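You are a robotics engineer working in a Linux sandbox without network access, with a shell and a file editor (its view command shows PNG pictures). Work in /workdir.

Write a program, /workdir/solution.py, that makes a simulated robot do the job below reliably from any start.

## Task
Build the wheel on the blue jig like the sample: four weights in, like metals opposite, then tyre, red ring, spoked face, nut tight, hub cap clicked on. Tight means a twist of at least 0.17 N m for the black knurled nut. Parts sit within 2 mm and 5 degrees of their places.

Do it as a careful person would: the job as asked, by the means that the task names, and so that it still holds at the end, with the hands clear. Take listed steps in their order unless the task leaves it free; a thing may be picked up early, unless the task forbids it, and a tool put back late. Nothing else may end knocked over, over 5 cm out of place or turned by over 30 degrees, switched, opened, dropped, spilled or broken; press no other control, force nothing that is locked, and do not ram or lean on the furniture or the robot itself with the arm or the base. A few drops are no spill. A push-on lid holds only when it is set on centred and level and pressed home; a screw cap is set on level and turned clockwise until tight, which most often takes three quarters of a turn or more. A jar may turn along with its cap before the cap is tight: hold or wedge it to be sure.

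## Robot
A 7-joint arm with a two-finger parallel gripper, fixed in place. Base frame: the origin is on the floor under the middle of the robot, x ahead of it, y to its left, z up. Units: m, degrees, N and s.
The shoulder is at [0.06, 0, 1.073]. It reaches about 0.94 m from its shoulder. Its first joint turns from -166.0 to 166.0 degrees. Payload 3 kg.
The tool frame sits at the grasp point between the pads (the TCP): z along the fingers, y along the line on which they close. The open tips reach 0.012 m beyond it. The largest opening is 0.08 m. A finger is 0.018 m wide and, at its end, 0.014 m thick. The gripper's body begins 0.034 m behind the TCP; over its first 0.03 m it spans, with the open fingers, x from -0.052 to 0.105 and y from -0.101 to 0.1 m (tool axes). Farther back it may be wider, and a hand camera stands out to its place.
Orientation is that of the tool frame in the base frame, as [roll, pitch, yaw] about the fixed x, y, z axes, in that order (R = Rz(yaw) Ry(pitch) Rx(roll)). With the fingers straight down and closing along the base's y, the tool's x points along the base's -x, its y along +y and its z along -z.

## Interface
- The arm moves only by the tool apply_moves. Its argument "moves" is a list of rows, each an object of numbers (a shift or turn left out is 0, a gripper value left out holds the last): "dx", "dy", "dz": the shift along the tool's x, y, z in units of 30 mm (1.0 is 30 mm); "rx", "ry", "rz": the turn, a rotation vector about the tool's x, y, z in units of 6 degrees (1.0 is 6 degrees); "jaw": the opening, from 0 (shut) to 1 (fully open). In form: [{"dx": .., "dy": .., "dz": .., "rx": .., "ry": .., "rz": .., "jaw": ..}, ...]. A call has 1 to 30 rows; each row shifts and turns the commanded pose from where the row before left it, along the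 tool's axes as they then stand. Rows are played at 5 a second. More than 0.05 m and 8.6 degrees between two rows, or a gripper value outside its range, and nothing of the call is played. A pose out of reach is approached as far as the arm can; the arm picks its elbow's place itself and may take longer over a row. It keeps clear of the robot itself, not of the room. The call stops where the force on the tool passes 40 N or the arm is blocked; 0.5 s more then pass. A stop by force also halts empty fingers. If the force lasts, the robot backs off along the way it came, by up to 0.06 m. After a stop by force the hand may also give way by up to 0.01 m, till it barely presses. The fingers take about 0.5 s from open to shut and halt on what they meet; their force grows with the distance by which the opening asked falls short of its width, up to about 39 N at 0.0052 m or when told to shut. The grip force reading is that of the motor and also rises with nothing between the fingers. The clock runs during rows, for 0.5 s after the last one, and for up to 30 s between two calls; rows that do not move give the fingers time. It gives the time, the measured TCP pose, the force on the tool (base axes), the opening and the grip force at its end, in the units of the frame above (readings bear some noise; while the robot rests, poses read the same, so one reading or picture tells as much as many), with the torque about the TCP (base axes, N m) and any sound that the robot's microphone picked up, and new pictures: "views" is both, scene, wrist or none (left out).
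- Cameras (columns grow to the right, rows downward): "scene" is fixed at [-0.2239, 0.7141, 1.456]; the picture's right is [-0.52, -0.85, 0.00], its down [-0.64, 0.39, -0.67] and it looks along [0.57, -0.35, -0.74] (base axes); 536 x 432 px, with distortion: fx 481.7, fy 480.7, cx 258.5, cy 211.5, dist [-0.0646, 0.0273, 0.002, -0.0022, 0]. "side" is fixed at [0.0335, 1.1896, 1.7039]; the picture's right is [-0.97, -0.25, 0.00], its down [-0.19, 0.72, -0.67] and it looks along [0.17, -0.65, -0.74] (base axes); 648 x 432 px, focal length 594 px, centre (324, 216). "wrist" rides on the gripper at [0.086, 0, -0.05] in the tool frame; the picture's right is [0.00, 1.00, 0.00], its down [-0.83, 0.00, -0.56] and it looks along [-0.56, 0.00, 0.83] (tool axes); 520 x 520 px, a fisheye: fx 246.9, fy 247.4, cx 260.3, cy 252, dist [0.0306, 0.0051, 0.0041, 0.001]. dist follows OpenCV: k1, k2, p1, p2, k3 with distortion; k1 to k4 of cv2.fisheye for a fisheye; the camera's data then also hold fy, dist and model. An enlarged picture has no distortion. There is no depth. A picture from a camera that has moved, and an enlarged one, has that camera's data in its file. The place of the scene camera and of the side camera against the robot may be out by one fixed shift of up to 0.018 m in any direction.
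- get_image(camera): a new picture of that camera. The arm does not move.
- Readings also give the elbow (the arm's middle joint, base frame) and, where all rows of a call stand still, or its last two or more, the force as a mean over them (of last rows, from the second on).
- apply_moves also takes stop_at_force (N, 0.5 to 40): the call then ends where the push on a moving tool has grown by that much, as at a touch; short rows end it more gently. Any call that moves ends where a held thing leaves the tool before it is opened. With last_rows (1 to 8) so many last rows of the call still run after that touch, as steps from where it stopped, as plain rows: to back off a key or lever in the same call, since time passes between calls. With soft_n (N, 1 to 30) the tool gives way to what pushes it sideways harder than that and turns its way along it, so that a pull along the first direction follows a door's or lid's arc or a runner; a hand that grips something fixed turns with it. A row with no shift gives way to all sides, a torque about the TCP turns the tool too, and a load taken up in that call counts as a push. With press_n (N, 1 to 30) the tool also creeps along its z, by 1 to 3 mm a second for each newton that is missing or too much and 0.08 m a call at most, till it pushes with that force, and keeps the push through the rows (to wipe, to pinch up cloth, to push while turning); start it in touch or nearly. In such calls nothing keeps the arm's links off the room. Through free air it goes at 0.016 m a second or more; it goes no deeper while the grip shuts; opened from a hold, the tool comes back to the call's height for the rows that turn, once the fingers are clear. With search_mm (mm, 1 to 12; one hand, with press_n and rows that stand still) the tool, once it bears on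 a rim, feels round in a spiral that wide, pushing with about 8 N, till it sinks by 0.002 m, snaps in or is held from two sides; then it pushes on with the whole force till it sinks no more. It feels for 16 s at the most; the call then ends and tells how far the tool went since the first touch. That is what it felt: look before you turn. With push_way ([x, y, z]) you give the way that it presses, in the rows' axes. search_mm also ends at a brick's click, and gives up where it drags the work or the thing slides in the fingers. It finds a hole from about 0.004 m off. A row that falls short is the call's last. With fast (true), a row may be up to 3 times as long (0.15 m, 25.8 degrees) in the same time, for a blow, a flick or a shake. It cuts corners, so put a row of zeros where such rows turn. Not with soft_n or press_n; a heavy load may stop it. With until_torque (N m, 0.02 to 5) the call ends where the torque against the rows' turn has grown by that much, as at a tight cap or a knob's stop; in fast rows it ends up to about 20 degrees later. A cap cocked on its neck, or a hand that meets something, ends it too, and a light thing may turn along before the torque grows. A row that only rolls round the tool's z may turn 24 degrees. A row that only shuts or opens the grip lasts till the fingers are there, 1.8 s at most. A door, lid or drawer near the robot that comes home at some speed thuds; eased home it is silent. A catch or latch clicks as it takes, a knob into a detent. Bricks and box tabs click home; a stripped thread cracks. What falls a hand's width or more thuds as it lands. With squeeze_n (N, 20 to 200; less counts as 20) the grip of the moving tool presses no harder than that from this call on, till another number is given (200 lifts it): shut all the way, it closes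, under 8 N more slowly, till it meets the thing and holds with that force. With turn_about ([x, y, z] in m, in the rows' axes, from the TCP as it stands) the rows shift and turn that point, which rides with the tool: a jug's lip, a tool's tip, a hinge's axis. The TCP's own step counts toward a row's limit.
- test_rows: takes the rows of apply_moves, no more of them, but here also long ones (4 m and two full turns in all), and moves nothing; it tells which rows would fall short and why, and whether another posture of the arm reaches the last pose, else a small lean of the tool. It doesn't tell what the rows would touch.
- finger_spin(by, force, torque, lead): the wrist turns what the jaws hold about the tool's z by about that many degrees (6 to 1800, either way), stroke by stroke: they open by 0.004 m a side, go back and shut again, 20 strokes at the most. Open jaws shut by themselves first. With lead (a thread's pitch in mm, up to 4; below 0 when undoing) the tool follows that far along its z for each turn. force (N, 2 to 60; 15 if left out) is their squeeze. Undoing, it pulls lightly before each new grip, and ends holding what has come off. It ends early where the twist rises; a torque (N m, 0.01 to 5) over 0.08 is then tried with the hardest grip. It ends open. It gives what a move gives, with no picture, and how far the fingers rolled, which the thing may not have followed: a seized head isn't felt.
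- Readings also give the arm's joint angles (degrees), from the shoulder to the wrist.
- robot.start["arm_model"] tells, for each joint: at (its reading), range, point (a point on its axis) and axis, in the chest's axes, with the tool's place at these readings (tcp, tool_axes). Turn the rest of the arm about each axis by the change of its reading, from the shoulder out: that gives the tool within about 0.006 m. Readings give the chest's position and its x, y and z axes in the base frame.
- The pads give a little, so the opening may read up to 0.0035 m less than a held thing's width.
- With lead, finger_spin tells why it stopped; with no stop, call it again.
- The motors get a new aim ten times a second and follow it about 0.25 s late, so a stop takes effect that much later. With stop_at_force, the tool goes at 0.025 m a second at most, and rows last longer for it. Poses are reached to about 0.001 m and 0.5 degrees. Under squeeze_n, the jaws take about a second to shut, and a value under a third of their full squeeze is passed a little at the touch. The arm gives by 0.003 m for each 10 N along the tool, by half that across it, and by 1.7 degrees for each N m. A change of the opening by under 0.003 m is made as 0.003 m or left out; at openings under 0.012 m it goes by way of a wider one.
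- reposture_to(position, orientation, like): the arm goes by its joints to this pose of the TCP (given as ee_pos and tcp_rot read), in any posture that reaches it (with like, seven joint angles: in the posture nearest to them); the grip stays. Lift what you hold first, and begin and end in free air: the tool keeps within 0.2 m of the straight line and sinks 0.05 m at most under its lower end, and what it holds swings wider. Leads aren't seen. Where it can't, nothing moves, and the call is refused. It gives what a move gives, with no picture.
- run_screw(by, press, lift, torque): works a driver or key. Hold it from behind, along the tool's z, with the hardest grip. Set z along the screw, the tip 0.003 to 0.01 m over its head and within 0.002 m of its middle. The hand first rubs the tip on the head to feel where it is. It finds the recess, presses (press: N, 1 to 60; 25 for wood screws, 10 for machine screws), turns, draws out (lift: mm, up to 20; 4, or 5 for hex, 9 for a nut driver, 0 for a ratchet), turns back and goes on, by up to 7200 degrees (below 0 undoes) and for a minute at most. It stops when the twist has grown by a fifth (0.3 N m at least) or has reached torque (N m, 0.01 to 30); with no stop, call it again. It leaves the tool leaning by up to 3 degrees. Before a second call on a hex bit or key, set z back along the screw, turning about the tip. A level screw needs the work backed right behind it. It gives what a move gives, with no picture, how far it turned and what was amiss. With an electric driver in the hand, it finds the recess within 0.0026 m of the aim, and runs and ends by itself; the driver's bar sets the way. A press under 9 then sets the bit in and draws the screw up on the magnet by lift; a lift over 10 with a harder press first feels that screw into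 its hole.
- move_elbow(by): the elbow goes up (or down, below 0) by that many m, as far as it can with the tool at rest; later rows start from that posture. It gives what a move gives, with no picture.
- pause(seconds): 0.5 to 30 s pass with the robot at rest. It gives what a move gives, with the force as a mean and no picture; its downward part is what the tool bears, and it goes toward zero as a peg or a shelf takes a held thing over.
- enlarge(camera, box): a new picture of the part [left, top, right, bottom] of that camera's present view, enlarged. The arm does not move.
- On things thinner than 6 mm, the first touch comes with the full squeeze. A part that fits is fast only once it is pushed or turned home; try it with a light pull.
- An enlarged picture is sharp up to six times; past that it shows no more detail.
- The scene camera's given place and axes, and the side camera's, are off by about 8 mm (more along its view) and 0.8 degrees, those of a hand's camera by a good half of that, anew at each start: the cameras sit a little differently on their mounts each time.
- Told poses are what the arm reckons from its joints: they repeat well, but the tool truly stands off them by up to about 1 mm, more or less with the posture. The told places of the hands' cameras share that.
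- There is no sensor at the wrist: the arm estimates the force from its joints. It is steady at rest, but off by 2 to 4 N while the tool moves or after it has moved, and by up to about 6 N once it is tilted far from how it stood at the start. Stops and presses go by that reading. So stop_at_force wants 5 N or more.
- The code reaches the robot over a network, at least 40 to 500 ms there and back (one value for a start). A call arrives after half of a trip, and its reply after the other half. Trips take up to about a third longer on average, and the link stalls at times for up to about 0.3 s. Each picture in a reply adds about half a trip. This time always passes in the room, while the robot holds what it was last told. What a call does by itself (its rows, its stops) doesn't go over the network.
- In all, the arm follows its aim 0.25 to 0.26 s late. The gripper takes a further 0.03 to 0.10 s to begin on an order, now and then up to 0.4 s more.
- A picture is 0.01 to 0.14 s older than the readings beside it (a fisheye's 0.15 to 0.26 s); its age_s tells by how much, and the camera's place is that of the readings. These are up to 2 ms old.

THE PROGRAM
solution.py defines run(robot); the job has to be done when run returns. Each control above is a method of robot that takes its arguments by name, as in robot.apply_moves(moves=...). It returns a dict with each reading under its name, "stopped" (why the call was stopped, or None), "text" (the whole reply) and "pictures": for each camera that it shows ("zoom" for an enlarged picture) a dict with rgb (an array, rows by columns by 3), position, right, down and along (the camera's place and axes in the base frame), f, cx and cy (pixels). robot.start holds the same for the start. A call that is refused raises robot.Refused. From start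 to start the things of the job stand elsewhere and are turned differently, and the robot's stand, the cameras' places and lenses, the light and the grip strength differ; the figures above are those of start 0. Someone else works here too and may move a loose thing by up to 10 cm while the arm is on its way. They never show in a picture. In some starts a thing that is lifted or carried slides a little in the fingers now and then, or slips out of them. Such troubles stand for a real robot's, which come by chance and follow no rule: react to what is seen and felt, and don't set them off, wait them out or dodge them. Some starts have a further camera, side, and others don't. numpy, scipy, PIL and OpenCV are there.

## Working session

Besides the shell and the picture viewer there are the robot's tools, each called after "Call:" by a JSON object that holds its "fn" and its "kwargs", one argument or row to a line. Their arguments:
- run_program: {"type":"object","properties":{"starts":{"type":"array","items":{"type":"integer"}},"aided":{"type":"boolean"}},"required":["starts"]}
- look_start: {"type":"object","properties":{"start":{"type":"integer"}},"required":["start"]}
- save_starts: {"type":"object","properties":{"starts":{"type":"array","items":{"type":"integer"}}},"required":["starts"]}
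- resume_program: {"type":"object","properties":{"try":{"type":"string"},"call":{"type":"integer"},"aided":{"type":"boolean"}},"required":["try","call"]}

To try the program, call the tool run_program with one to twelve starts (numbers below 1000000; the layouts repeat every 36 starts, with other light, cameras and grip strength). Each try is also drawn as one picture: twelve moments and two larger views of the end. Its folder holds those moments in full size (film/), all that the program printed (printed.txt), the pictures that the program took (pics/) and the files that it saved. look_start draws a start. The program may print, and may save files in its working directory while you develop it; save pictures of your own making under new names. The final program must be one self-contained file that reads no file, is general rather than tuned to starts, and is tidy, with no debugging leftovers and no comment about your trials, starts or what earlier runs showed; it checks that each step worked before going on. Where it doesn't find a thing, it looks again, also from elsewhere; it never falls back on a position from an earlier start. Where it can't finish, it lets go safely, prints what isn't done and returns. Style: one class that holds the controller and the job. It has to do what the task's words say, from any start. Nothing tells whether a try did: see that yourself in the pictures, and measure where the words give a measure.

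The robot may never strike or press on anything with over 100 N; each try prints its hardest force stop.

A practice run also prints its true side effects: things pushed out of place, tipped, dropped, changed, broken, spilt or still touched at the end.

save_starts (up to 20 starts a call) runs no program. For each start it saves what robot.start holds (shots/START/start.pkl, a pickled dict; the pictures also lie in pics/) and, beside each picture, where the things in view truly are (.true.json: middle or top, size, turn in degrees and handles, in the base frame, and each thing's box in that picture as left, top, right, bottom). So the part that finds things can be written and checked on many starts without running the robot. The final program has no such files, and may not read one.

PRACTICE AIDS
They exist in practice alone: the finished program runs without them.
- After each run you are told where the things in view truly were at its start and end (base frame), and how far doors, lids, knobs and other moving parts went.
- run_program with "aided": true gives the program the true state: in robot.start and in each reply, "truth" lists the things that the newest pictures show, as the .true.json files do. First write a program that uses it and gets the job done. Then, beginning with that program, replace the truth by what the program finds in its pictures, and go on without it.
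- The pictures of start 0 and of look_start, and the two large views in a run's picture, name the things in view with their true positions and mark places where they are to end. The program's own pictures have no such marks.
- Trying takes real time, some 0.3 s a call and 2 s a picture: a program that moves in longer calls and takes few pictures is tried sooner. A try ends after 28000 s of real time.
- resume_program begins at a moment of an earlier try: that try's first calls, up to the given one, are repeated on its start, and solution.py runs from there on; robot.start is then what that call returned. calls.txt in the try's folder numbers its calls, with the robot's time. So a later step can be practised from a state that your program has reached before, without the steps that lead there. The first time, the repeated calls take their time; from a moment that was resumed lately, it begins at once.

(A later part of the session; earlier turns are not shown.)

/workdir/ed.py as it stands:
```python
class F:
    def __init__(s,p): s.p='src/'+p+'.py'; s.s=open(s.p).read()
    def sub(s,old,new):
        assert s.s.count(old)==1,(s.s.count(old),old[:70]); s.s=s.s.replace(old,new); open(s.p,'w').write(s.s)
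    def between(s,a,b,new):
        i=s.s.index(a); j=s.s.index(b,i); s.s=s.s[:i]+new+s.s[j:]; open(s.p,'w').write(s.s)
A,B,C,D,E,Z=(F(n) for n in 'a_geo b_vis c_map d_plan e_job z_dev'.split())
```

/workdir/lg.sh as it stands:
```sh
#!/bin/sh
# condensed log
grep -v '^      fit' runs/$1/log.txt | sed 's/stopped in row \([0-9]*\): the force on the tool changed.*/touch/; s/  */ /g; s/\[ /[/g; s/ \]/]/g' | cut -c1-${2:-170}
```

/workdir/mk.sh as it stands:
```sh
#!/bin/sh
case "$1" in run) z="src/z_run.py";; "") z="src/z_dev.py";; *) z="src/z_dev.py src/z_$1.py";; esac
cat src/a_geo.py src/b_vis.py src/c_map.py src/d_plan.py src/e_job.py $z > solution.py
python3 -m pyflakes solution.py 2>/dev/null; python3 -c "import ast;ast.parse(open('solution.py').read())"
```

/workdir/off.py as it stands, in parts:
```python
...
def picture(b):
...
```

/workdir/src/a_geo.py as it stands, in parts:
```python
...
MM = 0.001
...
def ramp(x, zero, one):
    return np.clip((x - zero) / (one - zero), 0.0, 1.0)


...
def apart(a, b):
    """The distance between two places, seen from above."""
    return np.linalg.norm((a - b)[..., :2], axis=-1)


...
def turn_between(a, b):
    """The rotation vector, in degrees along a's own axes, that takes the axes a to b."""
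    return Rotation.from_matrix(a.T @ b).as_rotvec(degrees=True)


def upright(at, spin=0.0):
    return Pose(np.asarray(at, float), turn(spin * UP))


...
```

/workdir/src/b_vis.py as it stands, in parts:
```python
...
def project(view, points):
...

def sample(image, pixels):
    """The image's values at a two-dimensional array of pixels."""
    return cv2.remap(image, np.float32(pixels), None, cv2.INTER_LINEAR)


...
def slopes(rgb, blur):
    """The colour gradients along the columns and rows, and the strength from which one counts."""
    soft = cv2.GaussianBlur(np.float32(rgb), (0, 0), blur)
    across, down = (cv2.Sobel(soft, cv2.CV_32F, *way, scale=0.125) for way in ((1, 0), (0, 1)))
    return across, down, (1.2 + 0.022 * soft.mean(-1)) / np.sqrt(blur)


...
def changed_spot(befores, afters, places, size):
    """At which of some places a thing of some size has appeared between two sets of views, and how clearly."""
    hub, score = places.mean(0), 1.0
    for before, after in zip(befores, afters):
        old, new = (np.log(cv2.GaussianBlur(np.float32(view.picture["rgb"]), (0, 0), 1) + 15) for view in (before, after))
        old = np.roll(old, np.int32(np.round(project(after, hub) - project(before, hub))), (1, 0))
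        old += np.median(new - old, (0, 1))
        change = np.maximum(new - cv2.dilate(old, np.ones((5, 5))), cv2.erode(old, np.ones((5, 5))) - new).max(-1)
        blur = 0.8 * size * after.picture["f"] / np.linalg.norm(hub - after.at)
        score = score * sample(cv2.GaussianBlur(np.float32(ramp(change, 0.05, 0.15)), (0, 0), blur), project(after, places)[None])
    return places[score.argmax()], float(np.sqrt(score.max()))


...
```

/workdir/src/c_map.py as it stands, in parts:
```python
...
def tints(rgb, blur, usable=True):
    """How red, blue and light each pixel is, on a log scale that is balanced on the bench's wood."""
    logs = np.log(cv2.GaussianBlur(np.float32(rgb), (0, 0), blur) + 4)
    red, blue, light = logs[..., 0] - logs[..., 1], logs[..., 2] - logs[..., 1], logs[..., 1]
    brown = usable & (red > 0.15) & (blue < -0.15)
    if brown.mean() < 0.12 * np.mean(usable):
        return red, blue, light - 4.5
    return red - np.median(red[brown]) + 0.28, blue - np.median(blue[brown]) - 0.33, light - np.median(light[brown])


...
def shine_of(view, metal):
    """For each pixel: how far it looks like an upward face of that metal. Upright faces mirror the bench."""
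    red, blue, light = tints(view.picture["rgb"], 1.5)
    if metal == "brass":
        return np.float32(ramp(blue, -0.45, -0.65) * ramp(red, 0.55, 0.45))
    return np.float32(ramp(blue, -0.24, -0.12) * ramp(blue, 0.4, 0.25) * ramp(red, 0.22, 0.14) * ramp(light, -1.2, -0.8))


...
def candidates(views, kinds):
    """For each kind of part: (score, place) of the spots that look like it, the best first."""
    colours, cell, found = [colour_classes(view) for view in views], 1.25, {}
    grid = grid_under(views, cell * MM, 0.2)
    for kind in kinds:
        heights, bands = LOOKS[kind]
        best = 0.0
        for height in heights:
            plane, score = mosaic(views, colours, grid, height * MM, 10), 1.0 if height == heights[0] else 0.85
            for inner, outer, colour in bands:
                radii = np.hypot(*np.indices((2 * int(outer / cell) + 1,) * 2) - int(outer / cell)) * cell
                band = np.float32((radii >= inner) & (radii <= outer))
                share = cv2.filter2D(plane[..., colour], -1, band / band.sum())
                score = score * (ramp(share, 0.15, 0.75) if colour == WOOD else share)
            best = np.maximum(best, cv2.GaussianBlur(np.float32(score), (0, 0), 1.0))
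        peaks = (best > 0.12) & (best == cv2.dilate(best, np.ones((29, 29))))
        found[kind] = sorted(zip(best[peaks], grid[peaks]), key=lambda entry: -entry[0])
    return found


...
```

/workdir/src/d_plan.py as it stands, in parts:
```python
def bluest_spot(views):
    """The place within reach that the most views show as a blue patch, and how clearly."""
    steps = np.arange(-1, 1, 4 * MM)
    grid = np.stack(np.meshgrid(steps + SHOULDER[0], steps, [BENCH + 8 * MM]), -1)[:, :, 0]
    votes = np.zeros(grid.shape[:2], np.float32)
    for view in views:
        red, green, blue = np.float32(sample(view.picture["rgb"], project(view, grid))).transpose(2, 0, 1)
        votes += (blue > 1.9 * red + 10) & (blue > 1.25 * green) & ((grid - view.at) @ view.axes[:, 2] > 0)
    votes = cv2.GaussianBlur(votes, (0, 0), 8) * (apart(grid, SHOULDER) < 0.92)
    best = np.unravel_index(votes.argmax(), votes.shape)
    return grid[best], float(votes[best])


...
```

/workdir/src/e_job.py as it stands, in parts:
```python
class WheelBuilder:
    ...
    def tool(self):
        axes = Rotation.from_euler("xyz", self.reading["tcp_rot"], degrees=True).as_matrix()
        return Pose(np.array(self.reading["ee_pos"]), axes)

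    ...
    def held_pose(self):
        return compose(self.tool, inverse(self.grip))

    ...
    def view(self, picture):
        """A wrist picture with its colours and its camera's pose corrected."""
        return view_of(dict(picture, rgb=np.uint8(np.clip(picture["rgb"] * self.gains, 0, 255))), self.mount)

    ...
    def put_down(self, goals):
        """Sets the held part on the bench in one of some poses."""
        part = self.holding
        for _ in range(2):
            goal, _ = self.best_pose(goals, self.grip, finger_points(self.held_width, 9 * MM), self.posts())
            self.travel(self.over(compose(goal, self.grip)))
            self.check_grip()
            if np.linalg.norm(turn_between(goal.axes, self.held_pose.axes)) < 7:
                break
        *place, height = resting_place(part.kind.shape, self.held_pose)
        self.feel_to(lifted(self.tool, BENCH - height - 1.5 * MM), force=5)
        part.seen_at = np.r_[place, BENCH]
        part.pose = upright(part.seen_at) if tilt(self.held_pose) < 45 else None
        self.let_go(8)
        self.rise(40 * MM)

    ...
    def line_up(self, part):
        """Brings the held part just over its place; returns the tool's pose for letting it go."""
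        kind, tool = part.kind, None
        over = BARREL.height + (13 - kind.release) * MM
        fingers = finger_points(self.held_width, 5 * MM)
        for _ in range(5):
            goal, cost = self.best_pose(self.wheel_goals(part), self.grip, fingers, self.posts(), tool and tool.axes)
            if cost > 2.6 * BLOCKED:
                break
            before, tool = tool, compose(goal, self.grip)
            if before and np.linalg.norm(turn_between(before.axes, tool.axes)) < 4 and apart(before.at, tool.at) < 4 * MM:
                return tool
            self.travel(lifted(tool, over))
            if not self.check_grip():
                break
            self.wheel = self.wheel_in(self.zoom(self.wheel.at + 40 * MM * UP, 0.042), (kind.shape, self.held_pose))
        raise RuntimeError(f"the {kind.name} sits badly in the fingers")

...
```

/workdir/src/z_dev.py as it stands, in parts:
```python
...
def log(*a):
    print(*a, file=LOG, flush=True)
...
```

```bash
cd /workdir && python3 - <<'EOF'
from ed import *
B.sub('''        old, new = (np.log(cv2.GaussianBlur(np.float32(view.picture["rgb"]), (0, 0), 1) + 15) for view in (before, after))
''','''        old, new = (np.log(blurred(view.picture["rgb"], 1) + 15) for view in (before, after))
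''')
B.sub('''        score = score * sample(cv2.GaussianBlur(np.float32(ramp(change, 0.05, 0.15)), (0, 0), blur), project(after, places)[None])
''','''        score = score * sample(blurred(ramp(change, 0.05, 0.15), blur), project(after, places)[None])
''')
B.sub('''def sample(image, pixels):''','''def blurred(image, sigma):
    return cv2.GaussianBlur(np.float32(image), (0, 0), sigma)


def sample(image, pixels):''')
B.sub('''soft = cv2.GaussianBlur(np.float32(rgb), (0, 0), blur)''','''soft = blurred(rgb, blur)''')
C.sub('''np.log(cv2.GaussianBlur(np.float32(rgb), (0, 0), blur) + 4)''','''np.log(blurred(rgb, blur) + 4)''')
C.sub('''cv2.GaussianBlur(np.float32(score), (0, 0), 1.0)''','''blurred(score, 1.0)''')
C.sub('''cv2.GaussianBlur(votes, (0, 0), 8)''','''blurred(votes, 8)''')
C.sub('''    return np.float32(ramp(blue, -0.24, -0.12) * ramp(blue, 0.4, 0.25) * ramp(red, 0.22, 0.14) * ramp(light, -1.2, -0.8))
''','''    neutral = ramp(blue, -0.24, -0.12) * ramp(blue, 0.4, 0.25) * ramp(red, 0.22, 0.14)
    return np.float32(neutral * ramp(light, -1.2, -0.8))
''')
E.sub('''            if before and np.linalg.norm(turn_between(before.axes, tool.axes)) < 4 and apart(before.at, tool.at) < 4 * MM:
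''','''            if before and angle_between(before, tool) < 4 and apart(before.at, tool.at) < 4 * MM:
''')
E.sub('''np.linalg.norm(turn_between(goal.axes, self.held_pose.axes)) < 7''','''angle_between(goal, self.held_pose) < 7''')
A.sub('''def upright(at, spin=0.0):''','''def angle_between(a, b):
    """By how many degrees two poses are turned against each other."""
    return np.linalg.norm(turn_between(a.axes, b.axes))


def upright(at, spin=0.0):''')
EOF
awk 'length>120 {print FILENAME": "FNR": "length}' src/[a-e]_*.py; sh mk.sh
```

```text
src/c_map.py: 41: 121
src/e_job.py: 590: 122
Traceback (most recent call last):
  File "<stdin>", line 16, in <module>
  File "/workdir/ed.py", line 4, in sub
    assert s.s.count(old)==1,(s.s.count(old),old[:70]); s.s=s.s.replace(old,new); open(s.p,'w').write(s.s)
           ^^^^^^^^^^^^^^^^^
AssertionError: (0, 'cv2.GaussianBlur(votes, (0, 0), 8)')
```

Call:
{"fn": "run_program", "kwargs": {
  "starts": [198,199,200,201,202,203,204,205,206,207,208,209],
  "aided": true
}}

```text
start 198: the program ran to its end; ended at 465 s after 331 calls; force stops 0; side effects: none; picture: runs/067_start198/film.png
truly, at the start (base frame, m): brass wheel weight middle [0.301, 0.6, 0.763], turned -98.0 degrees; brass wheel weight middle [0.23, 0.584, 0.763], turned -145.0 degrees; steel wheel weight middle [0.283, 0.688, 0.763], turned 117.0 degrees; steel wheel weight middle [0.308, 0.658, 0.767], turned 0.0 degrees; knobbly crawler tyre middle [0.286, 0.486, 0.768], turned 35.0 degrees; red bead ring middle [0.008, 0.587, 0.754], turned -65.0 degrees; spoked wheel face middle [0.111, 0.615, 0.754], turned 52.0 degrees; black knurled nut middle [0.123, 0.535, 0.757], turned 113.0 degrees; yellow hub cap middle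 [0.477, 0.601, 0.755], turned 78.0 degrees; fresh cell middle [0.041, 0.75, 0.759], turned 0.0 degrees; fresh cell middle [0.06, 0.75, 0.759], turned 0.0 degrees; fresh cell middle [0.079, 0.75, 0.759], turned 0.0 degrees; cell tray middle [0.07, 0.75, 0.759], turned 0.0 degrees; fresh cell middle [0.098, 0.75, 0.759], turned 0.0 degrees; wooden weight block middle [0.257, 0.658, 0.756], turned 0.0 degrees; brass pinion middle [0.081, 0.945, 0.873], turned -69.0 degrees
truly, at the end (base frame, m): brass wheel weight middle [0.411, 0.62, 0.794], turned -89.0 degrees; brass wheel weight middle [0.379, 0.62, 0.794], turned -158.0 degrees; steel wheel weight middle [0.395, 0.604, 0.794], turned 75.0 degrees; steel wheel weight middle [0.395, 0.636, 0.794], turned -47.0 degrees; knobbly crawler tyre middle [0.394, 0.62, 0.794], turned 30.0 degrees; red bead ring middle [0.394, 0.62, 0.812], turned -101.0 degrees; spoked wheel face middle [0.395, 0.62, 0.816], turned 28.0 degrees; black knurled nut middle [0.395, 0.62, 0.827], turned 30.0 degrees; yellow hub cap middle [0.395, 0.62, 0.836], turned -121.0 degrees; grey rim barrel middle [0.395, 0.62, 0.799], turned 0.0 degrees; wooden weight block middle [0.257, 0.658, 0.756], turned 0.0 degrees; sample sign middle [0.56, 0.575, 0.763], turned 0.0 degrees; finished sample wheel middle [0.56, 0.67, 0.788], turned 0.0 degrees; steel parts dish middle [0.28, 0.785, 0.771], turned 0.0 degrees; parts scale tare button middle [0.555, 0.784, 0.769], slid to -0.0 (shut 0.0, open 0.002); parts scale middle [0.5, 0.87, 0.759], turned 0.0 degrees
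truly, parts that move: brake knob turns from -120 (shut) to 120 (open) degrees: -0 at the start, -0 to -0 on the way, -0 at the end; top amber parts case right latch turns from 0 (shut) to 90 (open) degrees: -0 at the start, -0 to -0 on the way, -0 at the end; middle amber parts case right latch turns from 0 (shut) to 90 (open) degrees: -0 at the start, -0 to -0 on the way, -0 at the end; parts scale tare button slides from 0 (shut) to 2 (open) mm: -0 at the start, -0 to -0 on the way, -0 at the end
Trying again: the hand met something beside the steel weight
Trying again: the hand met something beside the steel weight
The wheel is built.

start 199: the program ran to its end; ended at 481 s after 325 calls; force stops 0; side effects: none; picture: runs/067_start199/film.png
truly, at the start (base frame, m): brass wheel weight middle [0.239, 0.709, 0.763], turned -12.0 degrees; brass wheel weight middle [0.115, 0.63, 0.763], turned -136.0 degrees; steel wheel weight middle [0.334, 0.495, 0.763], turned 60.0 degrees; steel wheel weight middle [0.184, 0.588, 0.763], turned -141.0 degrees; knobbly crawler tyre middle [0.384, 0.616, 0.768], turned -3.0 degrees; red bead ring middle [0.267, 0.544, 0.754], turned 118.0 degrees; spoked wheel face middle [0.273, 0.632, 0.754], turned 172.0 degrees; black knurled nut middle [0.516, 0.557, 0.757], turned -154.0 degrees; yellow hub cap middle [0.655, 0.551, 0.755], turned -65.0 degrees
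truly, at the end (base frame, m): brass wheel weight middle [0.511, 0.67, 0.794], turned -38.0 degrees; brass wheel weight middle [0.479, 0.67, 0.794], turned -160.0 degrees; steel wheel weight middle [0.495, 0.686, 0.794], turned -23.0 degrees; steel wheel weight middle [0.496, 0.654, 0.794], turned 110.0 degrees; knobbly crawler tyre middle [0.495, 0.67, 0.794], turned -10.0 degrees; red bead ring middle [0.496, 0.67, 0.812], turned 123.0 degrees; spoked wheel face middle [0.495, 0.67, 0.816], turned 100.0 degrees; black knurled nut middle [0.495, 0.67, 0.827], turned 137.0 degrees; yellow hub cap middle [0.495, 0.67, 0.836], turned -76.0 degrees; grey rim barrel middle [0.495, 0.67, 0.799], turned 1.0 degrees; wooden weight block middle [0.357, 0.708, 0.756], turned 0.0 degrees; sample sign middle [0.66, 0.625, 0.763], turned 0.0 degrees; finished sample wheel middle [0.66, 0.72, 0.788], turned 0.0 degrees; steel parts dish middle [0.38, 0.835, 0.771], turned 0.0 degrees; parts scale tare button middle [0.655, 0.834, 0.769], slid to -0.0 (shut 0.0, open 0.002); parts scale middle [0.6, 0.92, 0.759], turned 0.0 degrees
truly, parts that move: brake knob turns from -120 (shut) to 120 (open) degrees: -0 at the start, -0 to -0 on the way, -0 at the end; throttle rate knob turns from -120 (shut) to 120 (open) degrees: -0 at the start, -0 to -0 on the way, -0 at the end; parts scale tare button slides from 0 (shut) to 2 (open) mm: -0 at the start, -0 to -0 on the way, -0 at the end
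Trying again: the fingers didn't close on the nut
The wheel is built.

start 200: the program ran to its end; ended at 905 s after 460 calls; force stops 0; side effects: none; picture: runs/067_start200/film.png
truly, at the start (base frame, m): brass wheel weight middle [0.444, 0.61, 0.763], turned 69.0 degrees; brass wheel weight middle [0.343, 0.448, 0.763], turned 77.0 degrees; steel wheel weight middle [0.404, 0.439, 0.763], turned -25.0 degrees; steel wheel weight middle [0.325, 0.593, 0.763], turned -25.0 degrees; knobbly crawler tyre middle [0.41, 0.523, 0.768], turned -4.0 degrees; red bead ring middle [0.252, 0.564, 0.754], turned -1.0 degrees; spoked wheel face middle [0.267, 0.636, 0.754], turned -7.0 degrees; black knurled nut middle [0.297, 0.466, 0.757], turned -62.0 degrees; yellow hub cap middle [0.632, 0.564, 0.755], turned 122.0 degrees; wooden weight block middle [0.407, 0.658, 0.756], turned 0.0 degrees; grey rim barrel middle [0.545, 0.62, 0.799], turned 0.0 degrees
truly, at the end (base frame, m): brass wheel weight middle [0.561, 0.62, 0.794], turned 75.0 degrees; brass wheel weight middle [0.529, 0.619, 0.794], turned 70.0 degrees; steel wheel weight middle [0.545, 0.636, 0.794], turned -99.0 degrees; steel wheel weight middle [0.546, 0.603, 0.794], turned -109.0 degrees; knobbly crawler tyre middle [0.546, 0.619, 0.794], turned 23.0 degrees; red bead ring middle [0.546, 0.619, 0.812], turned -22.0 degrees; spoked wheel face middle [0.545, 0.619, 0.816], turned -29.0 degrees; black knurled nut middle [0.545, 0.62, 0.827], turned -139.0 degrees; yellow hub cap middle [0.545, 0.62, 0.836], turned -7.0 degrees; grey rim barrel middle [0.545, 0.62, 0.799], turned 1.0 degrees; wooden weight block middle [0.407, 0.658, 0.756], turned 0.0 degrees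; sample sign middle [0.71, 0.575, 0.763], turned 0.0 degrees; finished sample wheel middle [0.71, 0.67, 0.788], turned 0.0 degrees; steel parts dish middle [0.43, 0.785, 0.771], turned 0.0 degrees; parts scale tare button middle [0.705, 0.784, 0.769], slid to -0.0 (shut 0.0, open 0.002); fresh cell middle [0.248, 0.75, 0.759], turned 0.0 degrees
truly, parts that move: brake knob turns from -120 (shut) to 120 (open) degrees: -0 at the start, -0 to -0 on the way, -0 at the end; top amber parts case right latch turns from 0 (shut) to 90 (open) degrees: -0 at the start, -0 to -0 on the way, -0 at the end; middle amber parts case right latch turns from 0 (shut) to 90 (open) degrees: -0 at the start, -0 to -0 on the way, -0 at the end; parts scale tare button slides from 0 (shut) to 2 (open) mm: -0 at the start, -0 to -0 on the way, -0 at the end
Trying again: the steel weight slipped out of the fingers
Trying again: the tyre slipped out of the fingers
Trying again: the tyre slipped out of the fingers
Trying again: the tyre slipped out of the fingers
Trying again: the tyre sits badly in the fingers
The wheel is built.

start 201: the program ran to its end; ended at 438 s after 317 calls; force stops 0; side effects: none; picture: runs/067_start201/film.png
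truly, at the start (base frame, m): brass wheel weight middle [0.207, 0.568, 0.763], turned -10.0 degrees; brass wheel weight middle [0.114, 0.632, 0.763], turned 2.0 degrees; steel wheel weight middle [0.141, 0.732, 0.763], turned 58.0 degrees; steel wheel weight middle [0.183, 0.599, 0.763], turned 50.0 degrees; knobbly crawler tyre middle [0.299, 0.588, 0.768], turned 47.0 degrees; red bead ring middle [0.041, 0.656, 0.754], turned 153.0 degrees; spoked wheel face middle [0.184, 0.678, 0.754], turned -178.0 degrees; black knurled nut middle [0.083, 0.741, 0.757], turned 103.0 degrees; yellow hub cap middle [0.481, 0.717, 0.755], turned 16.0 degrees
truly, at the end (base frame, m): brass wheel weight middle [0.411, 0.72, 0.794], turned -34.0 degrees; brass wheel weight middle [0.379, 0.72, 0.794], turned -20.0 degrees; steel wheel weight middle [0.395, 0.736, 0.794], turned 117.0 degrees; steel wheel weight middle [0.394, 0.704, 0.794], turned -56.0 degrees; knobbly crawler tyre middle [0.394, 0.721, 0.794], turned 44.0 degrees; red bead ring middle [0.394, 0.72, 0.812], turned 133.0 degrees; spoked wheel face middle [0.394, 0.72, 0.816], turned 137.0 degrees; black knurled nut middle [0.395, 0.72, 0.827], turned 50.0 degrees; yellow hub cap middle [0.395, 0.72, 0.836], turned -39.0 degrees; grey rim barrel middle [0.395, 0.72, 0.799], turned 0.0 degrees; wooden weight block middle [0.257, 0.758, 0.756], turned 0.0 degrees; sample sign middle [0.56, 0.675, 0.763], turned 0.0 degrees; finished sample wheel middle [0.56, 0.77, 0.788], turned 0.0 degrees; steel parts dish middle [0.28, 0.885, 0.771], turned 0.0 degrees; parts scale tare button middle [0.555, 0.884, 0.769], slid to -0.0 (shut 0.0, open 0.002); parts scale middle [0.5, 0.97, 0.759], turned 0.0 degrees
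truly, parts that move: brake knob turns from -120 (shut) to 120 (open) degrees: -0 at the start, -0 to -0 on the way, -0 at the end; throttle rate knob turns from -120 (shut) to 120 (open) degrees: -0 at the start, -0 to -0 on the way, -0 at the end; steering rate knob turns from -120 (shut) to 120 (open) degrees: -0 at the start, -0 to -0 on the way, -0 at the end; parts scale tare button slides from 0 (shut) to 2 (open) mm: -0 at the start, -0 to -0 on the way, -0 at the end
The wheel is built.

start 202: the program ran to its end; ended at 507 s after 308 calls; force stops 0; side effects: none; picture: runs/067_start202/film.png
truly, at the start (base frame, m): brass wheel weight middle [0.225, 0.712, 0.763], turned 81.0 degrees; brass wheel weight middle [0.138, 0.668, 0.763], turned -169.0 degrees; steel wheel weight middle [0.15, 0.59, 0.763], turned 118.0 degrees; steel wheel weight middle [0.078, 0.629, 0.763], turned 110.0 degrees; knobbly crawler tyre middle [0.243, 0.6, 0.768], turned 11.0 degrees; red bead ring middle [0.098, 0.744, 0.754], turned 112.0 degrees; spoked wheel face middle [0.008, 0.695, 0.754], turned -94.0 degrees; black knurled nut middle [0.453, 0.584, 0.757], turned 42.0 degrees; yellow hub cap middle [0.375, 0.595, 0.755], turned 13.0 degrees
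truly, at the end (base frame, m): brass wheel weight middle [0.412, 0.721, 0.794], turned 67.0 degrees; brass wheel weight middle [0.379, 0.72, 0.794], turned 169.0 degrees; steel wheel weight middle [0.395, 0.736, 0.794], turned 177.0 degrees; steel wheel weight middle [0.395, 0.704, 0.794], turned -10.0 degrees; knobbly crawler tyre middle [0.396, 0.72, 0.794], turned -1.0 degrees; red bead ring middle [0.396, 0.72, 0.812], turned 34.0 degrees; spoked wheel face middle [0.395, 0.72, 0.816], turned -88.0 degrees; black knurled nut middle [0.395, 0.72, 0.827], turned -58.0 degrees; yellow hub cap middle [0.395, 0.72, 0.836], turned -27.0 degrees; grey rim barrel middle [0.395, 0.72, 0.799], turned 0.0 degrees; wooden weight block middle [0.257, 0.758, 0.756], turned 0.0 degrees; sample sign middle [0.56, 0.675, 0.763], turned 0.0 degrees; finished sample wheel middle [0.56, 0.77, 0.788], turned 0.0 degrees; steel parts dish middle [0.28, 0.885, 0.771], turned 0.0 degrees; parts scale tare button middle [0.555, 0.884, 0.769], slid to -0.0 (shut 0.0, open 0.002); parts scale middle [0.5, 0.97, 0.759], turned 0.0 degrees
truly, parts that move: brake knob turns from -120 (shut) to 120 (open) degrees: -0 at the start, -0 to -0 on the way, -0 at the end; throttle rate knob turns from -120 (shut) to 120 (open) degrees: -0 at the start, -0 to -0 on the way, -0 at the end; steering rate knob turns from -120 (shut) to 120 (open) degrees: -0 at the start, -0 to -0 on the way, -0 at the end; parts scale tare button slides from 0 (shut) to 2 (open) mm: -0 at the start, -0 to -0 on the way, -0 at the end
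The wheel is built.

start 203: the program ran to its end; ended at 526 s after 315 calls; force stops 0; side effects: none; picture: runs/067_start203/film.png
truly, at the start (base frame, m): brass wheel weight middle [0.128, 0.605, 0.763], turned 108.0 degrees; brass wheel weight middle [0.298, 0.664, 0.763], turned -63.0 degrees; steel wheel weight middle [0.332, 0.512, 0.763], turned 73.0 degrees; steel wheel weight middle [0.299, 0.49, 0.763], turned 143.0 degrees; knobbly crawler tyre middle [0.317, 0.585, 0.768], turned 0.0 degrees; red bead ring middle [0.161, 0.493, 0.754], turned 180.0 degrees; spoked wheel face middle [0.214, 0.586, 0.754], turned 0.0 degrees; black knurled nut middle [0.454, 0.583, 0.757], turned 172.0 degrees; yellow hub cap middle [0.421, 0.507, 0.755], turned 154.0 degrees
truly, at the end (base frame, m): brass wheel weight middle [0.429, 0.67, 0.794], turned 89.0 degrees; brass wheel weight middle [0.46, 0.671, 0.794], turned -104.0 degrees; steel wheel weight middle [0.445, 0.686, 0.794], turned 44.0 degrees; steel wheel weight middle [0.444, 0.654, 0.794], turned 50.0 degrees; knobbly crawler tyre middle [0.445, 0.67, 0.794], turned -8.0 degrees; red bead ring middle [0.445, 0.671, 0.812], turned 165.0 degrees; spoked wheel face middle [0.445, 0.67, 0.816], turned -16.0 degrees; black knurled nut middle [0.445, 0.67, 0.827], turned 46.0 degrees; yellow hub cap middle [0.445, 0.67, 0.836], turned 157.0 degrees; grey rim barrel middle [0.445, 0.67, 0.799], turned 0.0 degrees; wooden weight block middle [0.307, 0.708, 0.756], turned 0.0 degrees; sample sign middle [0.61, 0.625, 0.763], turned 0.0 degrees; finished sample wheel middle [0.61, 0.72, 0.788], turned 0.0 degrees; steel parts dish middle [0.33, 0.835, 0.771], turned 0.0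 degrees; parts scale tare button middle [0.605, 0.834, 0.769], slid to -0.0 (shut 0.0, open 0.002); parts scale middle [0.55, 0.92, 0.759], turned 0.0 degrees
truly, parts that move: brake knob turns from -120 (shut) to 120 (open) degrees: -0 at the start, -0 to -0 on the way, -0 at the end; parts scale tare button slides from 0 (shut) to 2 (open) mm: -0 at the start, -0 to -0 on the way, -0 at the end
The wheel is built.

start 204: the program ran to its end; ended at 484 s after 334 calls; force stops 0; side effects: none; picture: runs/067_start204/film.png
truly, at the start (base frame, m): brass wheel weight middle [0.174, 0.577, 0.763], turned 126.0 degrees; brass wheel weight middle [0.18, 0.489, 0.763], turned -146.0 degrees; steel wheel weight middle [0.066, 0.59, 0.763], turned 142.0 degrees; steel wheel weight middle [0.088, 0.669, 0.763], turned -162.0 degrees; knobbly crawler tyre middle [0.269, 0.556, 0.768], turned -94.0 degrees; red bead ring middle [0.115, 0.506, 0.754], turned 158.0 degrees; spoked wheel face middle [0.159, 0.632, 0.754], turned -163.0 degrees; black knurled nut middle [0.116, 0.567, 0.757], turned 80.0 degrees; yellow hub cap middle [0.429, 0.778, 0.755], turned 147.0 degrees
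truly, at the end (base frame, m): brass wheel weight middle [0.411, 0.67, 0.794], turned 116.0 degrees; brass wheel weight middle [0.379, 0.671, 0.794], turned -155.0 degrees; steel wheel weight middle [0.395, 0.654, 0.794], turned 19.0 degrees; steel wheel weight middle [0.395, 0.686, 0.794], turned 87.0 degrees; knobbly crawler tyre middle [0.395, 0.67, 0.794], turned -105.0 degrees; red bead ring middle [0.396, 0.67, 0.812], turned 129.0 degrees; spoked wheel face middle [0.395, 0.67, 0.816], turned 173.0 degrees; black knurled nut middle [0.395, 0.67, 0.827], turned 1.0 degrees; yellow hub cap middle [0.395, 0.67, 0.836], turned 92.0 degrees; grey rim barrel middle [0.395, 0.67, 0.799], turned 0.0 degrees; wooden weight block middle [0.257, 0.708, 0.756], turned 0.0 degrees; sample sign middle [0.56, 0.625, 0.763], turned 0.0 degrees; finished sample wheel middle [0.56, 0.72, 0.788], turned 0.0 degrees; steel parts dish middle [0.28, 0.835, 0.771], turned 0.0 degrees; parts scale tare button middle [0.555, 0.834, 0.769], slid to -0.0 (shut 0.0, open 0.002); parts scale middle [0.5, 0.92, 0.759], turned 0.0 degrees
truly, parts that move: brake knob turns from -120 (shut) to 120 (open) degrees: -0 at the start, -0 to -0 on the way, -0 at the end; parts scale tare button slides from 0 (shut) to 2 (open) mm: -0 at the start, -0 to -0 on the way, -0 at the end
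The wheel is built.

start 205: the program ran to its end; ended at 552 s after 320 calls; force stops 0; side effects: none; picture: runs/067_start205/film.png
truly, at the start (base frame, m): brass wheel weight middle [0.139, 0.512, 0.763], turned 28.0 degrees; brass wheel weight middle [0.208, 0.643, 0.763], turned -78.0 degrees; steel wheel weight middle [0.238, 0.471, 0.763], turned 2.0 degrees; steel wheel weight middle [0.173, 0.456, 0.763], turned 30.0 degrees; knobbly crawler tyre middle [0.329, 0.506, 0.768], turned 59.0 degrees; red bead ring middle [0.114, 0.657, 0.754], turned 0.0 degrees; spoked wheel face middle [0.199, 0.525, 0.754], turned -89.0 degrees; black knurled nut middle [0.53, 0.465, 0.757], turned 109.0 degrees; yellow hub cap middle [0.594, 0.459, 0.755], turned 33.0 degrees
truly, at the end (base frame, m): brass wheel weight middle [0.43, 0.62, 0.794], turned 9.0 degrees; brass wheel weight middle [0.461, 0.62, 0.794], turned -88.0 degrees; steel wheel weight middle [0.445, 0.636, 0.794], turned -99.0 degrees; steel wheel weight middle [0.445, 0.604, 0.794], turned -69.0 degrees; knobbly crawler tyre middle [0.445, 0.62, 0.794], turned 55.0 degrees; red bead ring middle [0.446, 0.62, 0.812], turned -38.0 degrees; spoked wheel face middle [0.446, 0.62, 0.816], turned -108.0 degrees; black knurled nut middle [0.445, 0.62, 0.827], turned 59.0 degrees; yellow hub cap middle [0.445, 0.62, 0.836], turned 50.0 degrees; grey rim barrel middle [0.445, 0.62, 0.799], turned 0.0 degrees; wooden weight block middle [0.307, 0.658, 0.756], turned 0.0 degrees; sample sign middle [0.61, 0.575, 0.763], turned 0.0 degrees; finished sample wheel middle [0.61, 0.67, 0.788], turned 0.0 degrees; steel parts dish middle [0.33, 0.785, 0.771], turned 0.0 degrees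; parts scale tare button middle [0.605, 0.784, 0.769], slid to -0.0 (shut 0.0, open 0.002); parts scale middle [0.55, 0.87, 0.759], turned 0.0 degrees
truly, parts that move: brake knob turns from -120 (shut) to 120 (open) degrees: -0 at the start, -0 to -0 on the way, -0 at the end; top amber parts case right latch turns from 0 (shut) to 90 (open) degrees: -0 at the start, -0 to -0 on the way, -0 at the end; middle amber parts case right latch turns from 0 (shut) to 90 (open) degrees: -0 at the start, -0 to -0 on the way, -0 at the end; parts scale tare button slides from 0 (shut) to 2 (open) mm: -0 at the start, -0 to -0 on the way, -0 at the end
The wheel is built.

start 206: the program ran to its end; ended at 774 s after 397 calls; force stops 0; side effects: none; picture: runs/067_start206/film.png
truly, at the start (base frame, m): brass wheel weight middle [0.176, 0.633, 0.763], turned -76.0 degrees; brass wheel weight middle [0.308, 0.839, 0.763], turned -169.0 degrees; steel wheel weight middle [0.23, 0.684, 0.763], turned 44.0 degrees; steel wheel weight middle [0.275, 0.629, 0.763], turned -176.0 degrees; knobbly crawler tyre middle [0.308, 0.711, 0.768], turned 177.0 degrees; red bead ring middle [0.168, 0.777, 0.754], turned -108.0 degrees; spoked wheel face middle [0.332, 0.606, 0.754], turned 138.0 degrees; black knurled nut middle [0.065, 0.73, 0.757], turned 141.0 degrees; yellow hub cap middle [0.209, 0.644, 0.755], turned 7.0 degrees
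truly, at the end (base frame, m): brass wheel weight middle [0.429, 0.77, 0.794], turned -78.0 degrees; brass wheel weight middle [0.46, 0.77, 0.794], turned -178.0 degrees; steel wheel weight middle [0.445, 0.786, 0.794], turned 34.0 degrees; steel wheel weight middle [0.444, 0.754, 0.794], turned -122.0 degrees; knobbly crawler tyre middle [0.444, 0.77, 0.794], turned -168.0 degrees; red bead ring middle [0.444, 0.771, 0.812], turned -93.0 degrees; spoked wheel face middle [0.444, 0.77, 0.816], turned -174.0 degrees; black knurled nut middle [0.445, 0.77, 0.827], turned 95.0 degrees; yellow hub cap middle [0.445, 0.77, 0.836], turned 33.0 degrees; grey rim barrel middle [0.445, 0.77, 0.799], turned 0.0 degrees; wooden weight block middle [0.307, 0.808, 0.756], turned 0.0 degrees; sample sign middle [0.61, 0.725, 0.763], turned 0.0 degrees; finished sample wheel middle [0.61, 0.82, 0.788], turned 0.0 degrees; steel parts dish middle [0.33, 0.935, 0.771], turned 0.0 degrees; parts scale tare button middle [0.605, 0.934, 0.769], slid to -0.0 (shut 0.0, open 0.002); parts scale middle [0.55, 1.02, 0.759], turned 0.0 degrees
truly, parts that move: brake knob turns from -120 (shut) to 120 (open) degrees: -0 at the start, -0 to -0 on the way, -0 at the end; steering rate knob turns from -120 (shut) to 120 (open) degrees: -0 at the start, -0 to -0 on the way, -0 at the end; throttle rate knob turns from -120 (shut) to 120 (open) degrees: -0 at the start, -0 to -0 on the way, -0 at the end; parts scale tare button slides from 0 (shut) to 2 (open) mm: -0 at the start, -0 to -0 on the way, -0 at the end
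The wheel is built.

start 207: the program ran to its end; ended at 1112 s after 609 calls; force stops 0; side effects: none; picture: runs/067_start207/film.png
truly, at the start (base frame, m): brass wheel weight middle [0.312, 0.684, 0.763], turned 133.0 degrees; brass wheel weight middle [0.346, 0.623, 0.763], turned -21.0 degrees; steel wheel weight middle [0.381, 0.709, 0.763], turned 151.0 degrees; steel wheel weight middle [0.458, 0.758, 0.767], turned 0.0 degrees; knobbly crawler tyre middle [0.421, 0.629, 0.768], turned 5.0 degrees; red bead ring middle [0.273, 0.574, 0.754], turned -64.0 degrees; spoked wheel face middle [0.288, 0.749, 0.754], turned 60.0 degrees; black knurled nut middle [0.235, 0.68, 0.757], turned -94.0 degrees; yellow hub cap middle [0.374, 0.542, 0.755], turned -100.0 degrees; brake knob middle [-0.074, 0.866, 0.909], turned to -0.0 degrees (shut -120.0, open 120.0); steering rate knob middle [-0.093, 0.878, 0.919], turned to -0.0 degrees (shut -120.0, open 120.0); throttle rate knob middle [-0.083, 0.894, 0.919], turned to -0.0 degrees (shut -120.0, open 120.0); fresh cell middle [0.192, 0.85, 0.759], turned 0.0 degrees; fresh cell middle [0.211, 0.85, 0.759], turned 0.0 degrees; fresh cell middle [0.229, 0.85, 0.759], turned 0.0 degrees; cell tray middle [0.22, 0.85, 0.759], turned 0.0 degrees
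truly, at the end (base frame, m): brass wheel weight middle [0.529, 0.72, 0.794], turned 132.0 degrees; brass wheel weight middle [0.561, 0.72, 0.794], turned 116.0 degrees; steel wheel weight middle [0.545, 0.704, 0.794], turned 2.0 degrees; steel wheel weight middle [0.545, 0.736, 0.794], turned 21.0 degrees; knobbly crawler tyre middle [0.428, 0.595, 0.768], turned -117.0 degrees; red bead ring middle [0.181, 0.578, 0.754], turned -61.0 degrees; spoked wheel face middle [0.288, 0.749, 0.754], turned 60.0 degrees; black knurled nut middle [0.235, 0.68, 0.757], turned -94.0 degrees; yellow hub cap middle [0.374, 0.542, 0.755], turned -100.0 degrees; grey rim barrel middle [0.545, 0.72, 0.799], turned 0.0 degrees; wooden weight block middle [0.407, 0.758, 0.756], turned 0.0 degrees; steel parts dish middle [0.43, 0.885, 0.771], turned 0.0 degrees; sample sign middle [0.71, 0.675, 0.763], turned 0.0 degrees; fresh cell middle [0.248, 0.85, 0.759], turned 0.0 degrees; fresh cell middle [0.229, 0.85, 0.759], turned 0.0 degrees; cell tray middle [0.22, 0.85, 0.759], turned 0.0 degrees
truly, parts that move: brake knob turns from -120 (shut) to 120 (open) degrees: -0 at the start, -0 to -0 on the way, -0 at the end; steering rate knob turns from -120 (shut) to 120 (open) degrees: -0 at the start, -0 to -0 on the way, -0 at the end; throttle rate knob turns from -120 (shut) to 120 (open) degrees: -0 at the start, -0 to -0 on the way, -0 at the end; throttle trim knob turns from -120 (shut) to 120 (open) degrees: -0 at the start, -0 to -0 on the way, -0 at the end; steering trim knob turns from -120 (shut) to 120 (open) degrees: -0 at the start, -0 to -0 on the way, -0 at the end; parts scale tare button slides from 0 (shut) to 2 (open) mm: -0 at the start, -0 to -0 on the way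, -0 at the end
Trying again: the tyre is no longer where it was
Trying again: the hand met something beside the brass weight
Trying again: no grip takes the tyre to the wheel
Trying again: no grip takes the tyre to the wheel
Trying again: no grip takes the tyre to the wheel
Trying again: no grip takes the tyre to the wheel
Trying again: no grip takes the tyre to the wheel
Giving up: no grip takes the tyre to the wheel
Not done: tyre, red ring, spoked face, nut, hub cap

start 208: the program ran to its end; ended at 450 s after 307 calls; force stops 0; side effects: none; picture: runs/067_start208/film.png
truly, at the start (base frame, m): brass wheel weight middle [0.13, 0.713, 0.763], turned -47.0 degrees; brass wheel weight middle [0.192, 0.651, 0.763], turned 74.0 degrees; steel wheel weight middle [0.183, 0.703, 0.763], turned 163.0 degrees; steel wheel weight middle [0.3, 0.708, 0.763], turned 17.0 degrees; knobbly crawler tyre middle [0.267, 0.635, 0.768], turned 0.0 degrees; red bead ring middle [0.083, 0.646, 0.754], turned -74.0 degrees; spoked wheel face middle [0.046, 0.737, 0.754], turned -101.0 degrees; black knurled nut middle [0.154, 0.609, 0.757], turned 106.0 degrees; yellow hub cap middle [0.245, 0.709, 0.755], turned -117.0 degrees; grey rim barrel middle [0.395, 0.72, 0.799], turned 0.0 degrees; sample sign middle [0.56, 0.675, 0.763], turned 0.0 degrees
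truly, at the end (base frame, m): brass wheel weight middle [0.379, 0.721, 0.794], turned -76.0 degrees; brass wheel weight middle [0.411, 0.72, 0.794], turned 57.0 degrees; steel wheel weight middle [0.394, 0.704, 0.794], turned 51.0 degrees; steel wheel weight middle [0.395, 0.736, 0.794], turned 86.0 degrees; knobbly crawler tyre middle [0.395, 0.72, 0.794], turned -12.0 degrees; red bead ring middle [0.396, 0.72, 0.812], turned -122.0 degrees; spoked wheel face middle [0.395, 0.72, 0.816], turned -145.0 degrees; black knurled nut middle [0.395, 0.72, 0.827], turned 29.0 degrees; yellow hub cap middle [0.395, 0.72, 0.836], turned -164.0 degrees; grey rim barrel middle [0.395, 0.72, 0.799], turned 0.0 degrees; wooden weight block middle [0.257, 0.758, 0.756], turned 0.0 degrees; sample sign middle [0.56, 0.675, 0.763], turned 0.0 degrees; finished sample wheel middle [0.56, 0.77, 0.788], turned 0.0 degrees; steel parts dish middle [0.28, 0.885, 0.771], turned 0.0 degrees; parts scale tare button middle [0.555, 0.884, 0.769], slid to -0.0 (shut 0.0, open 0.002); parts scale middle [0.5, 0.97, 0.759], turned 0.0 degrees
truly, parts that move: brake knob turns from -120 (shut) to 120 (open) degrees: -0 at the start, -0 to -0 on the way, -0 at the end; steering rate knob turns from -120 (shut) to 120 (open) degrees: -0 at the start, -0 to -0 on the way, -0 at the end; throttle rate knob turns from -120 (shut) to 120 (open) degrees: -0 at the start, -0 to -0 on the way, -0 at the end; parts scale tare button slides from 0 (shut) to 2 (open) mm: -0 at the start, -0 to -0 on the way, -0 at the end
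The wheel is built.

start 209: the program ran to its end; ended at 529 s after 305 calls; force stops 0; side effects: none; picture: runs/067_start209/film.png
truly, at the start (base frame, m): brass wheel weight middle [0.565, 0.26, 0.763], turned -171.0 degrees; brass wheel weight middle [0.618, 0.32, 0.763], turned 58.0 degrees; steel wheel weight middle [0.557, 0.125, 0.763], turned -132.0 degrees; steel wheel weight middle [0.642, 0.265, 0.763], turned 95.0 degrees; knobbly crawler tyre middle [0.608, 0.051, 0.768], turned -14.0 degrees; red bead ring middle [0.606, 0.214, 0.754], turned -56.0 degrees; spoked wheel face middle [0.498, 0.291, 0.754], turned 179.0 degrees; black knurled nut middle [0.686, 0.175, 0.757], turned 34.0 degrees; yellow hub cap middle [0.538, 0.177, 0.755], turned 28.0 degrees; fresh cell middle [0.63, 0.43, 0.759], turned -45.0 degrees; fresh cell middle [0.644, 0.417, 0.759], turned -45.0 degrees; fresh cell middle [0.657, 0.403, 0.759], turned -45.0 degrees; fresh cell middle [0.671, 0.39, 0.759], turned -45.0 degrees; cell tray middle [0.651, 0.41, 0.759], turned -45.0 degrees; wooden weight block middle [0.718, 0.213, 0.756], turned -45.0 degrees; brake knob middle [0.454, 0.629, 0.909], turned to -0.0 degrees (shut -120.0, open 120.0)
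truly, at the end (base frame, m): brass wheel weight middle [0.777, 0.1, 0.794], turned 179.0 degrees; brass wheel weight middle [0.799, 0.077, 0.794], turned 51.0 degrees; steel wheel weight middle [0.8, 0.1, 0.794], turned 156.0 degrees; steel wheel weight middle [0.777, 0.078, 0.794], turned -1.0 degrees; knobbly crawler tyre middle [0.788, 0.089, 0.794], turned -14.0 degrees; red bead ring middle [0.788, 0.089, 0.812], turned -70.0 degrees; spoked wheel face middle [0.788, 0.089, 0.816], turned 148.0 degrees; black knurled nut middle [0.788, 0.089, 0.827], turned -11.0 degrees; yellow hub cap middle [0.788, 0.089, 0.836], turned 16.0 degrees; grey rim barrel middle [0.788, 0.089, 0.799], turned -45.0 degrees; wooden weight block middle [0.718, 0.213, 0.756], turned -45.0 degrees; sample sign middle [0.873, -0.06, 0.763], turned -45.0 degrees; finished sample wheel middle [0.94, 0.007, 0.788], turned -45.0 degrees; steel parts dish middle [0.824, 0.286, 0.771], turned -45.0 degrees; parts scale tare button middle [1.018, 0.091, 0.769], slid to -0.0 (shut 0.0, open 0.002); fresh cell middle [0.671, 0.39, 0.759], turned -45.0 degrees
truly, parts that move: brake knob turns from -120 (shut) to 120 (open) degrees: -0 at the start, -0 to -0 on the way, -0 at the end; steering rate knob turns from -120 (shut) to 120 (open) degrees: -0 at the start, -0 to -0 on the way, -0 at the end; throttle rate knob turns from -120 (shut) to 120 (open) degrees: -0 at the start, -0 to -0 on the way, -0 at the end; top amber parts case right latch turns from 0 (shut) to 90 (open) degrees: -0 at the start, -0 to -0 on the way, -0 at the end; middle amber parts case right latch turns from 0 (shut) to 90 (open) degrees: -0 at the start, -0 to -0 on the way, -0 at the end; parts scale tare button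 slides from 0 (shut) to 2 (open) mm: -0 at the start, -0 to -0 on the way, -0 at the end
The wheel is built.
```

```bash
cd /workdir; sh lg.sh 067_start207 170 | head -90; grep -n "GaussianBlur" src/[a-e]_*.py
```

```text
 sight tyre 14 -> [421. 630.1 750.] t0 0.7198
 sight tyre 14 -> [420.9 629.9 750.] t0 0.6296
 sight ring 14 -> [273.2 575.1 750.] t0 0.6405
 sight ring 14 -> [272.9 575.3 750.] t0 0.6193
 sight face 14 -> [288.6 750.4 750.] t0 0.714
 sight face 14 -> [288.2 750.3 750.] t0 0.658
 sight nut 14 -> [234.8 681.7 752.6] t0 0.4807
 sight nut 14 -> [234.7 681.4 750.] t0 0.5484
 sight cap 14 -> [374. 543.7 750.] t0 0.7726
 sight cap 14 -> [373.9 543.7 750.] t0 0.8594
 sight brass 14 -> [345.8 623.7 750.] t0 0.7953
 sight brass 14 -> [345.6 623.9 750.] t0 0.8196
 sight brass 14 -> [311.8 685.5 750.] t0 0.7983
 sight brass 14 -> [311.5 685.2 750.] t0 0.8864
 sight steel 14 -> [458.2 759.5 752.9] t0 0.8085
 sight steel 14 -> [458.3 759.8 753.5] t0 0.7966
 sight steel 14 -> [381.2 710.5 750.] t0 0.756
 sight steel 14 -> [381. 709.9 750.] t0 0.8548
wheel [545.1 721.3 765.9] 0.869 0
 plan steel -> cost 19 w 12 held 8.1 lean -35>-35 roll 0 sw 157>213 tilt 0>0
 plan steel -> cost 19 w 12 held 8.1 lean -35>-35 roll 0 sw 157>213 tilt 0>0
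 plan tyre -> None
 plan tyre -> None
145s c73 > move_away tyre
 plan tyre -> cost 0 w 25 held 11.2 lean 0>0 roll 0 sw 300>296 tilt 0>0
 sight tyre 8 -> [421.1 629.5 750.] t0 0.5897
153s c77 > put_down 
 c81 {} at [369.9 632.8 811.] F [0.8, -0.3, -0.4] T [-0.01, 0.03, 0.1] w 0.0243 22.8 touch
 move_away -> True
168s c88 > fit_part brass
 plan brass -> None
168s c88 > move_away brass
 plan brass -> None
 move_away -> False
168s c88 > move_away tyre
 plan tyre -> cost 0 w 25 held 11.2 lean 0>0 roll 0 sw 302>302 tilt 0>0
 sight tyre 8 -> [368.1 666.9 754.5] t0 0.173
PRINT Trying again: the tyre is no longer where it was
181s c93 > fit_part brass
 plan brass -> cost 24 w 12 held 6.0 lean 28>28 roll 0 sw 302>329 tilt 0>7
 sight brass 8 -> [345.4 622.8 750.] t0 0.4474
 c96 {} at [349.3 624.8 805.2] F [0.2, -1.3, -0.3] T [0.05, -0.08, 0.14] w 0.0213 0.0 touch
 c97 {'stop_at_force': 10} at [349.6 624.3 802.6] F [1.7, -1.5, 1.8] T [-0.03, 0.18, 0.43] w 0.0213 0.0 touch
PRINT Trying again: the hand met something beside the brass weight
198s c100 > fit_part brass
198s c100 > search 
 sight tyre 14 -> [382.9 670.9 753.6] t0 0.4174
 sight tyre 14 -> [382.7 669.7 750.] t0 0.3528
 sight brass 14 -> [345.4 623.3 750.] t0 0.7886
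 sight brass 14 -> [345.1 623. 750.] t0 0.846
FOUND brass [-216. -98.3 -30.9] t0.0 f41 TRUE [-200.1 -99.3 -2.9] t0 err [0.1 1. 0.]
 plan brass -> cost 26 w 12 held 4.7 lean 28>28 roll 0 sw 185>335 tilt 0>7
 sight brass 8 -> [344.9 622.7 750.] t0 0.8135
 GRIP moved True [0.4 1.1 -2.2] 0.9 f43
 GRIP moved True [-1.6 -0.1 -0.8] 3.5 f45
 is_in True [-1.9 -0.7 1.6] 8.6
FOUND brass [0.3 -0.1 -0.1] t0.3 f49 TRUE [15.8 -1.5 28.3] t0 err [0.5 1.4 -0.3]
262s c133 > fit_part brass
 plan brass -> cost 11 w 12 held 7.5 lean 24>31 roll 0 sw 301>318 tilt 0>7
 sight brass 8 -> [311.9 685. 750.] t0 0.779
 is_in True [0.7 -0.1 2.6] 8.0
FOUND brass [0.3 0.2 -0.] t0.2 f57 TRUE [-16.2 -1.3 28.5] t0 err [0.5 1.4 -0.5]
296s c153 > fit_part steel
 plan steel -> cost 22 w 12 held 7.3 lean 28>33 roll 0 sw 343>376 tilt 0>7
 sight steel 8 -> [458. 759.3 753.7] t0 0.6059
 is_in True [-0.5 -0.9 2.9] 6.6
FOUND steel [0.2 -0.1 0.1] t0.3 f67 TRUE [0. 14.5 28.3] t0 err [0.3 1.3 -0.3]
334s c176 > fit_part steel
 plan steel -> None
334s c176 > move_away steel
 plan steel -> None
 move_away -> False
334s c176 > move_away tyre
 plan tyre -> cost 7 w 25 held 11.2 lean 9>0 roll 0 sw 371>299 tilt 9>0
343s c179 > put_down 
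 c183 {} at [416.5 643. 787.3] F [0.8, -0.4, -1.6] T [-0.09, 0.03, 0.14] w 0.0239 23.1 touch
 move_away -> True
355s c185 > move_away steel
 plan steel -> cost 0 w 12 held 10.1 lean 0>0 roll 0 sw 301>296 tilt 0>0
 sight steel 8 -> [413.1 706.9 756.] t90 0.6656
 plan steel -> cost 60 w 26 held 26.0 lean 2>20 roll 0 sw 372>296 tilt 90>90
368s c190 > put_down 
 c194 {} at [201.8 751.9 766.] F [0.1, -0.9, 1.2] T [-0.13, -0.09, -0.05] w 0.0255 22.8 touch
 move_away -> True
381s c196 > search 
 sight steel 14 -> [194.3 737.6 756.] t90 0.5929
 sight steel 14 -> [194. 737.5 756.] t90 0.6304
FOUND steel [-351. 32. -24.7] t90.0 f75 TRUE [-354. 27.5 -9.7] t90 err [-0.4 1. 0.]
392s c202 > move_away steel
 plan steel -> cost 40 w 12 held 10.1 lean -31>51 roll -0 sw 205>305 tilt 90>8
src/b_vis.py:40:    return cv2.GaussianBlur(np.float32(image), (0, 0), sigma)
src/d_plan.py:11:    votes = cv2.GaussianBlur(votes, (0, 0), 8) * (apart(grid, SHOULDER) < 0.92)
```

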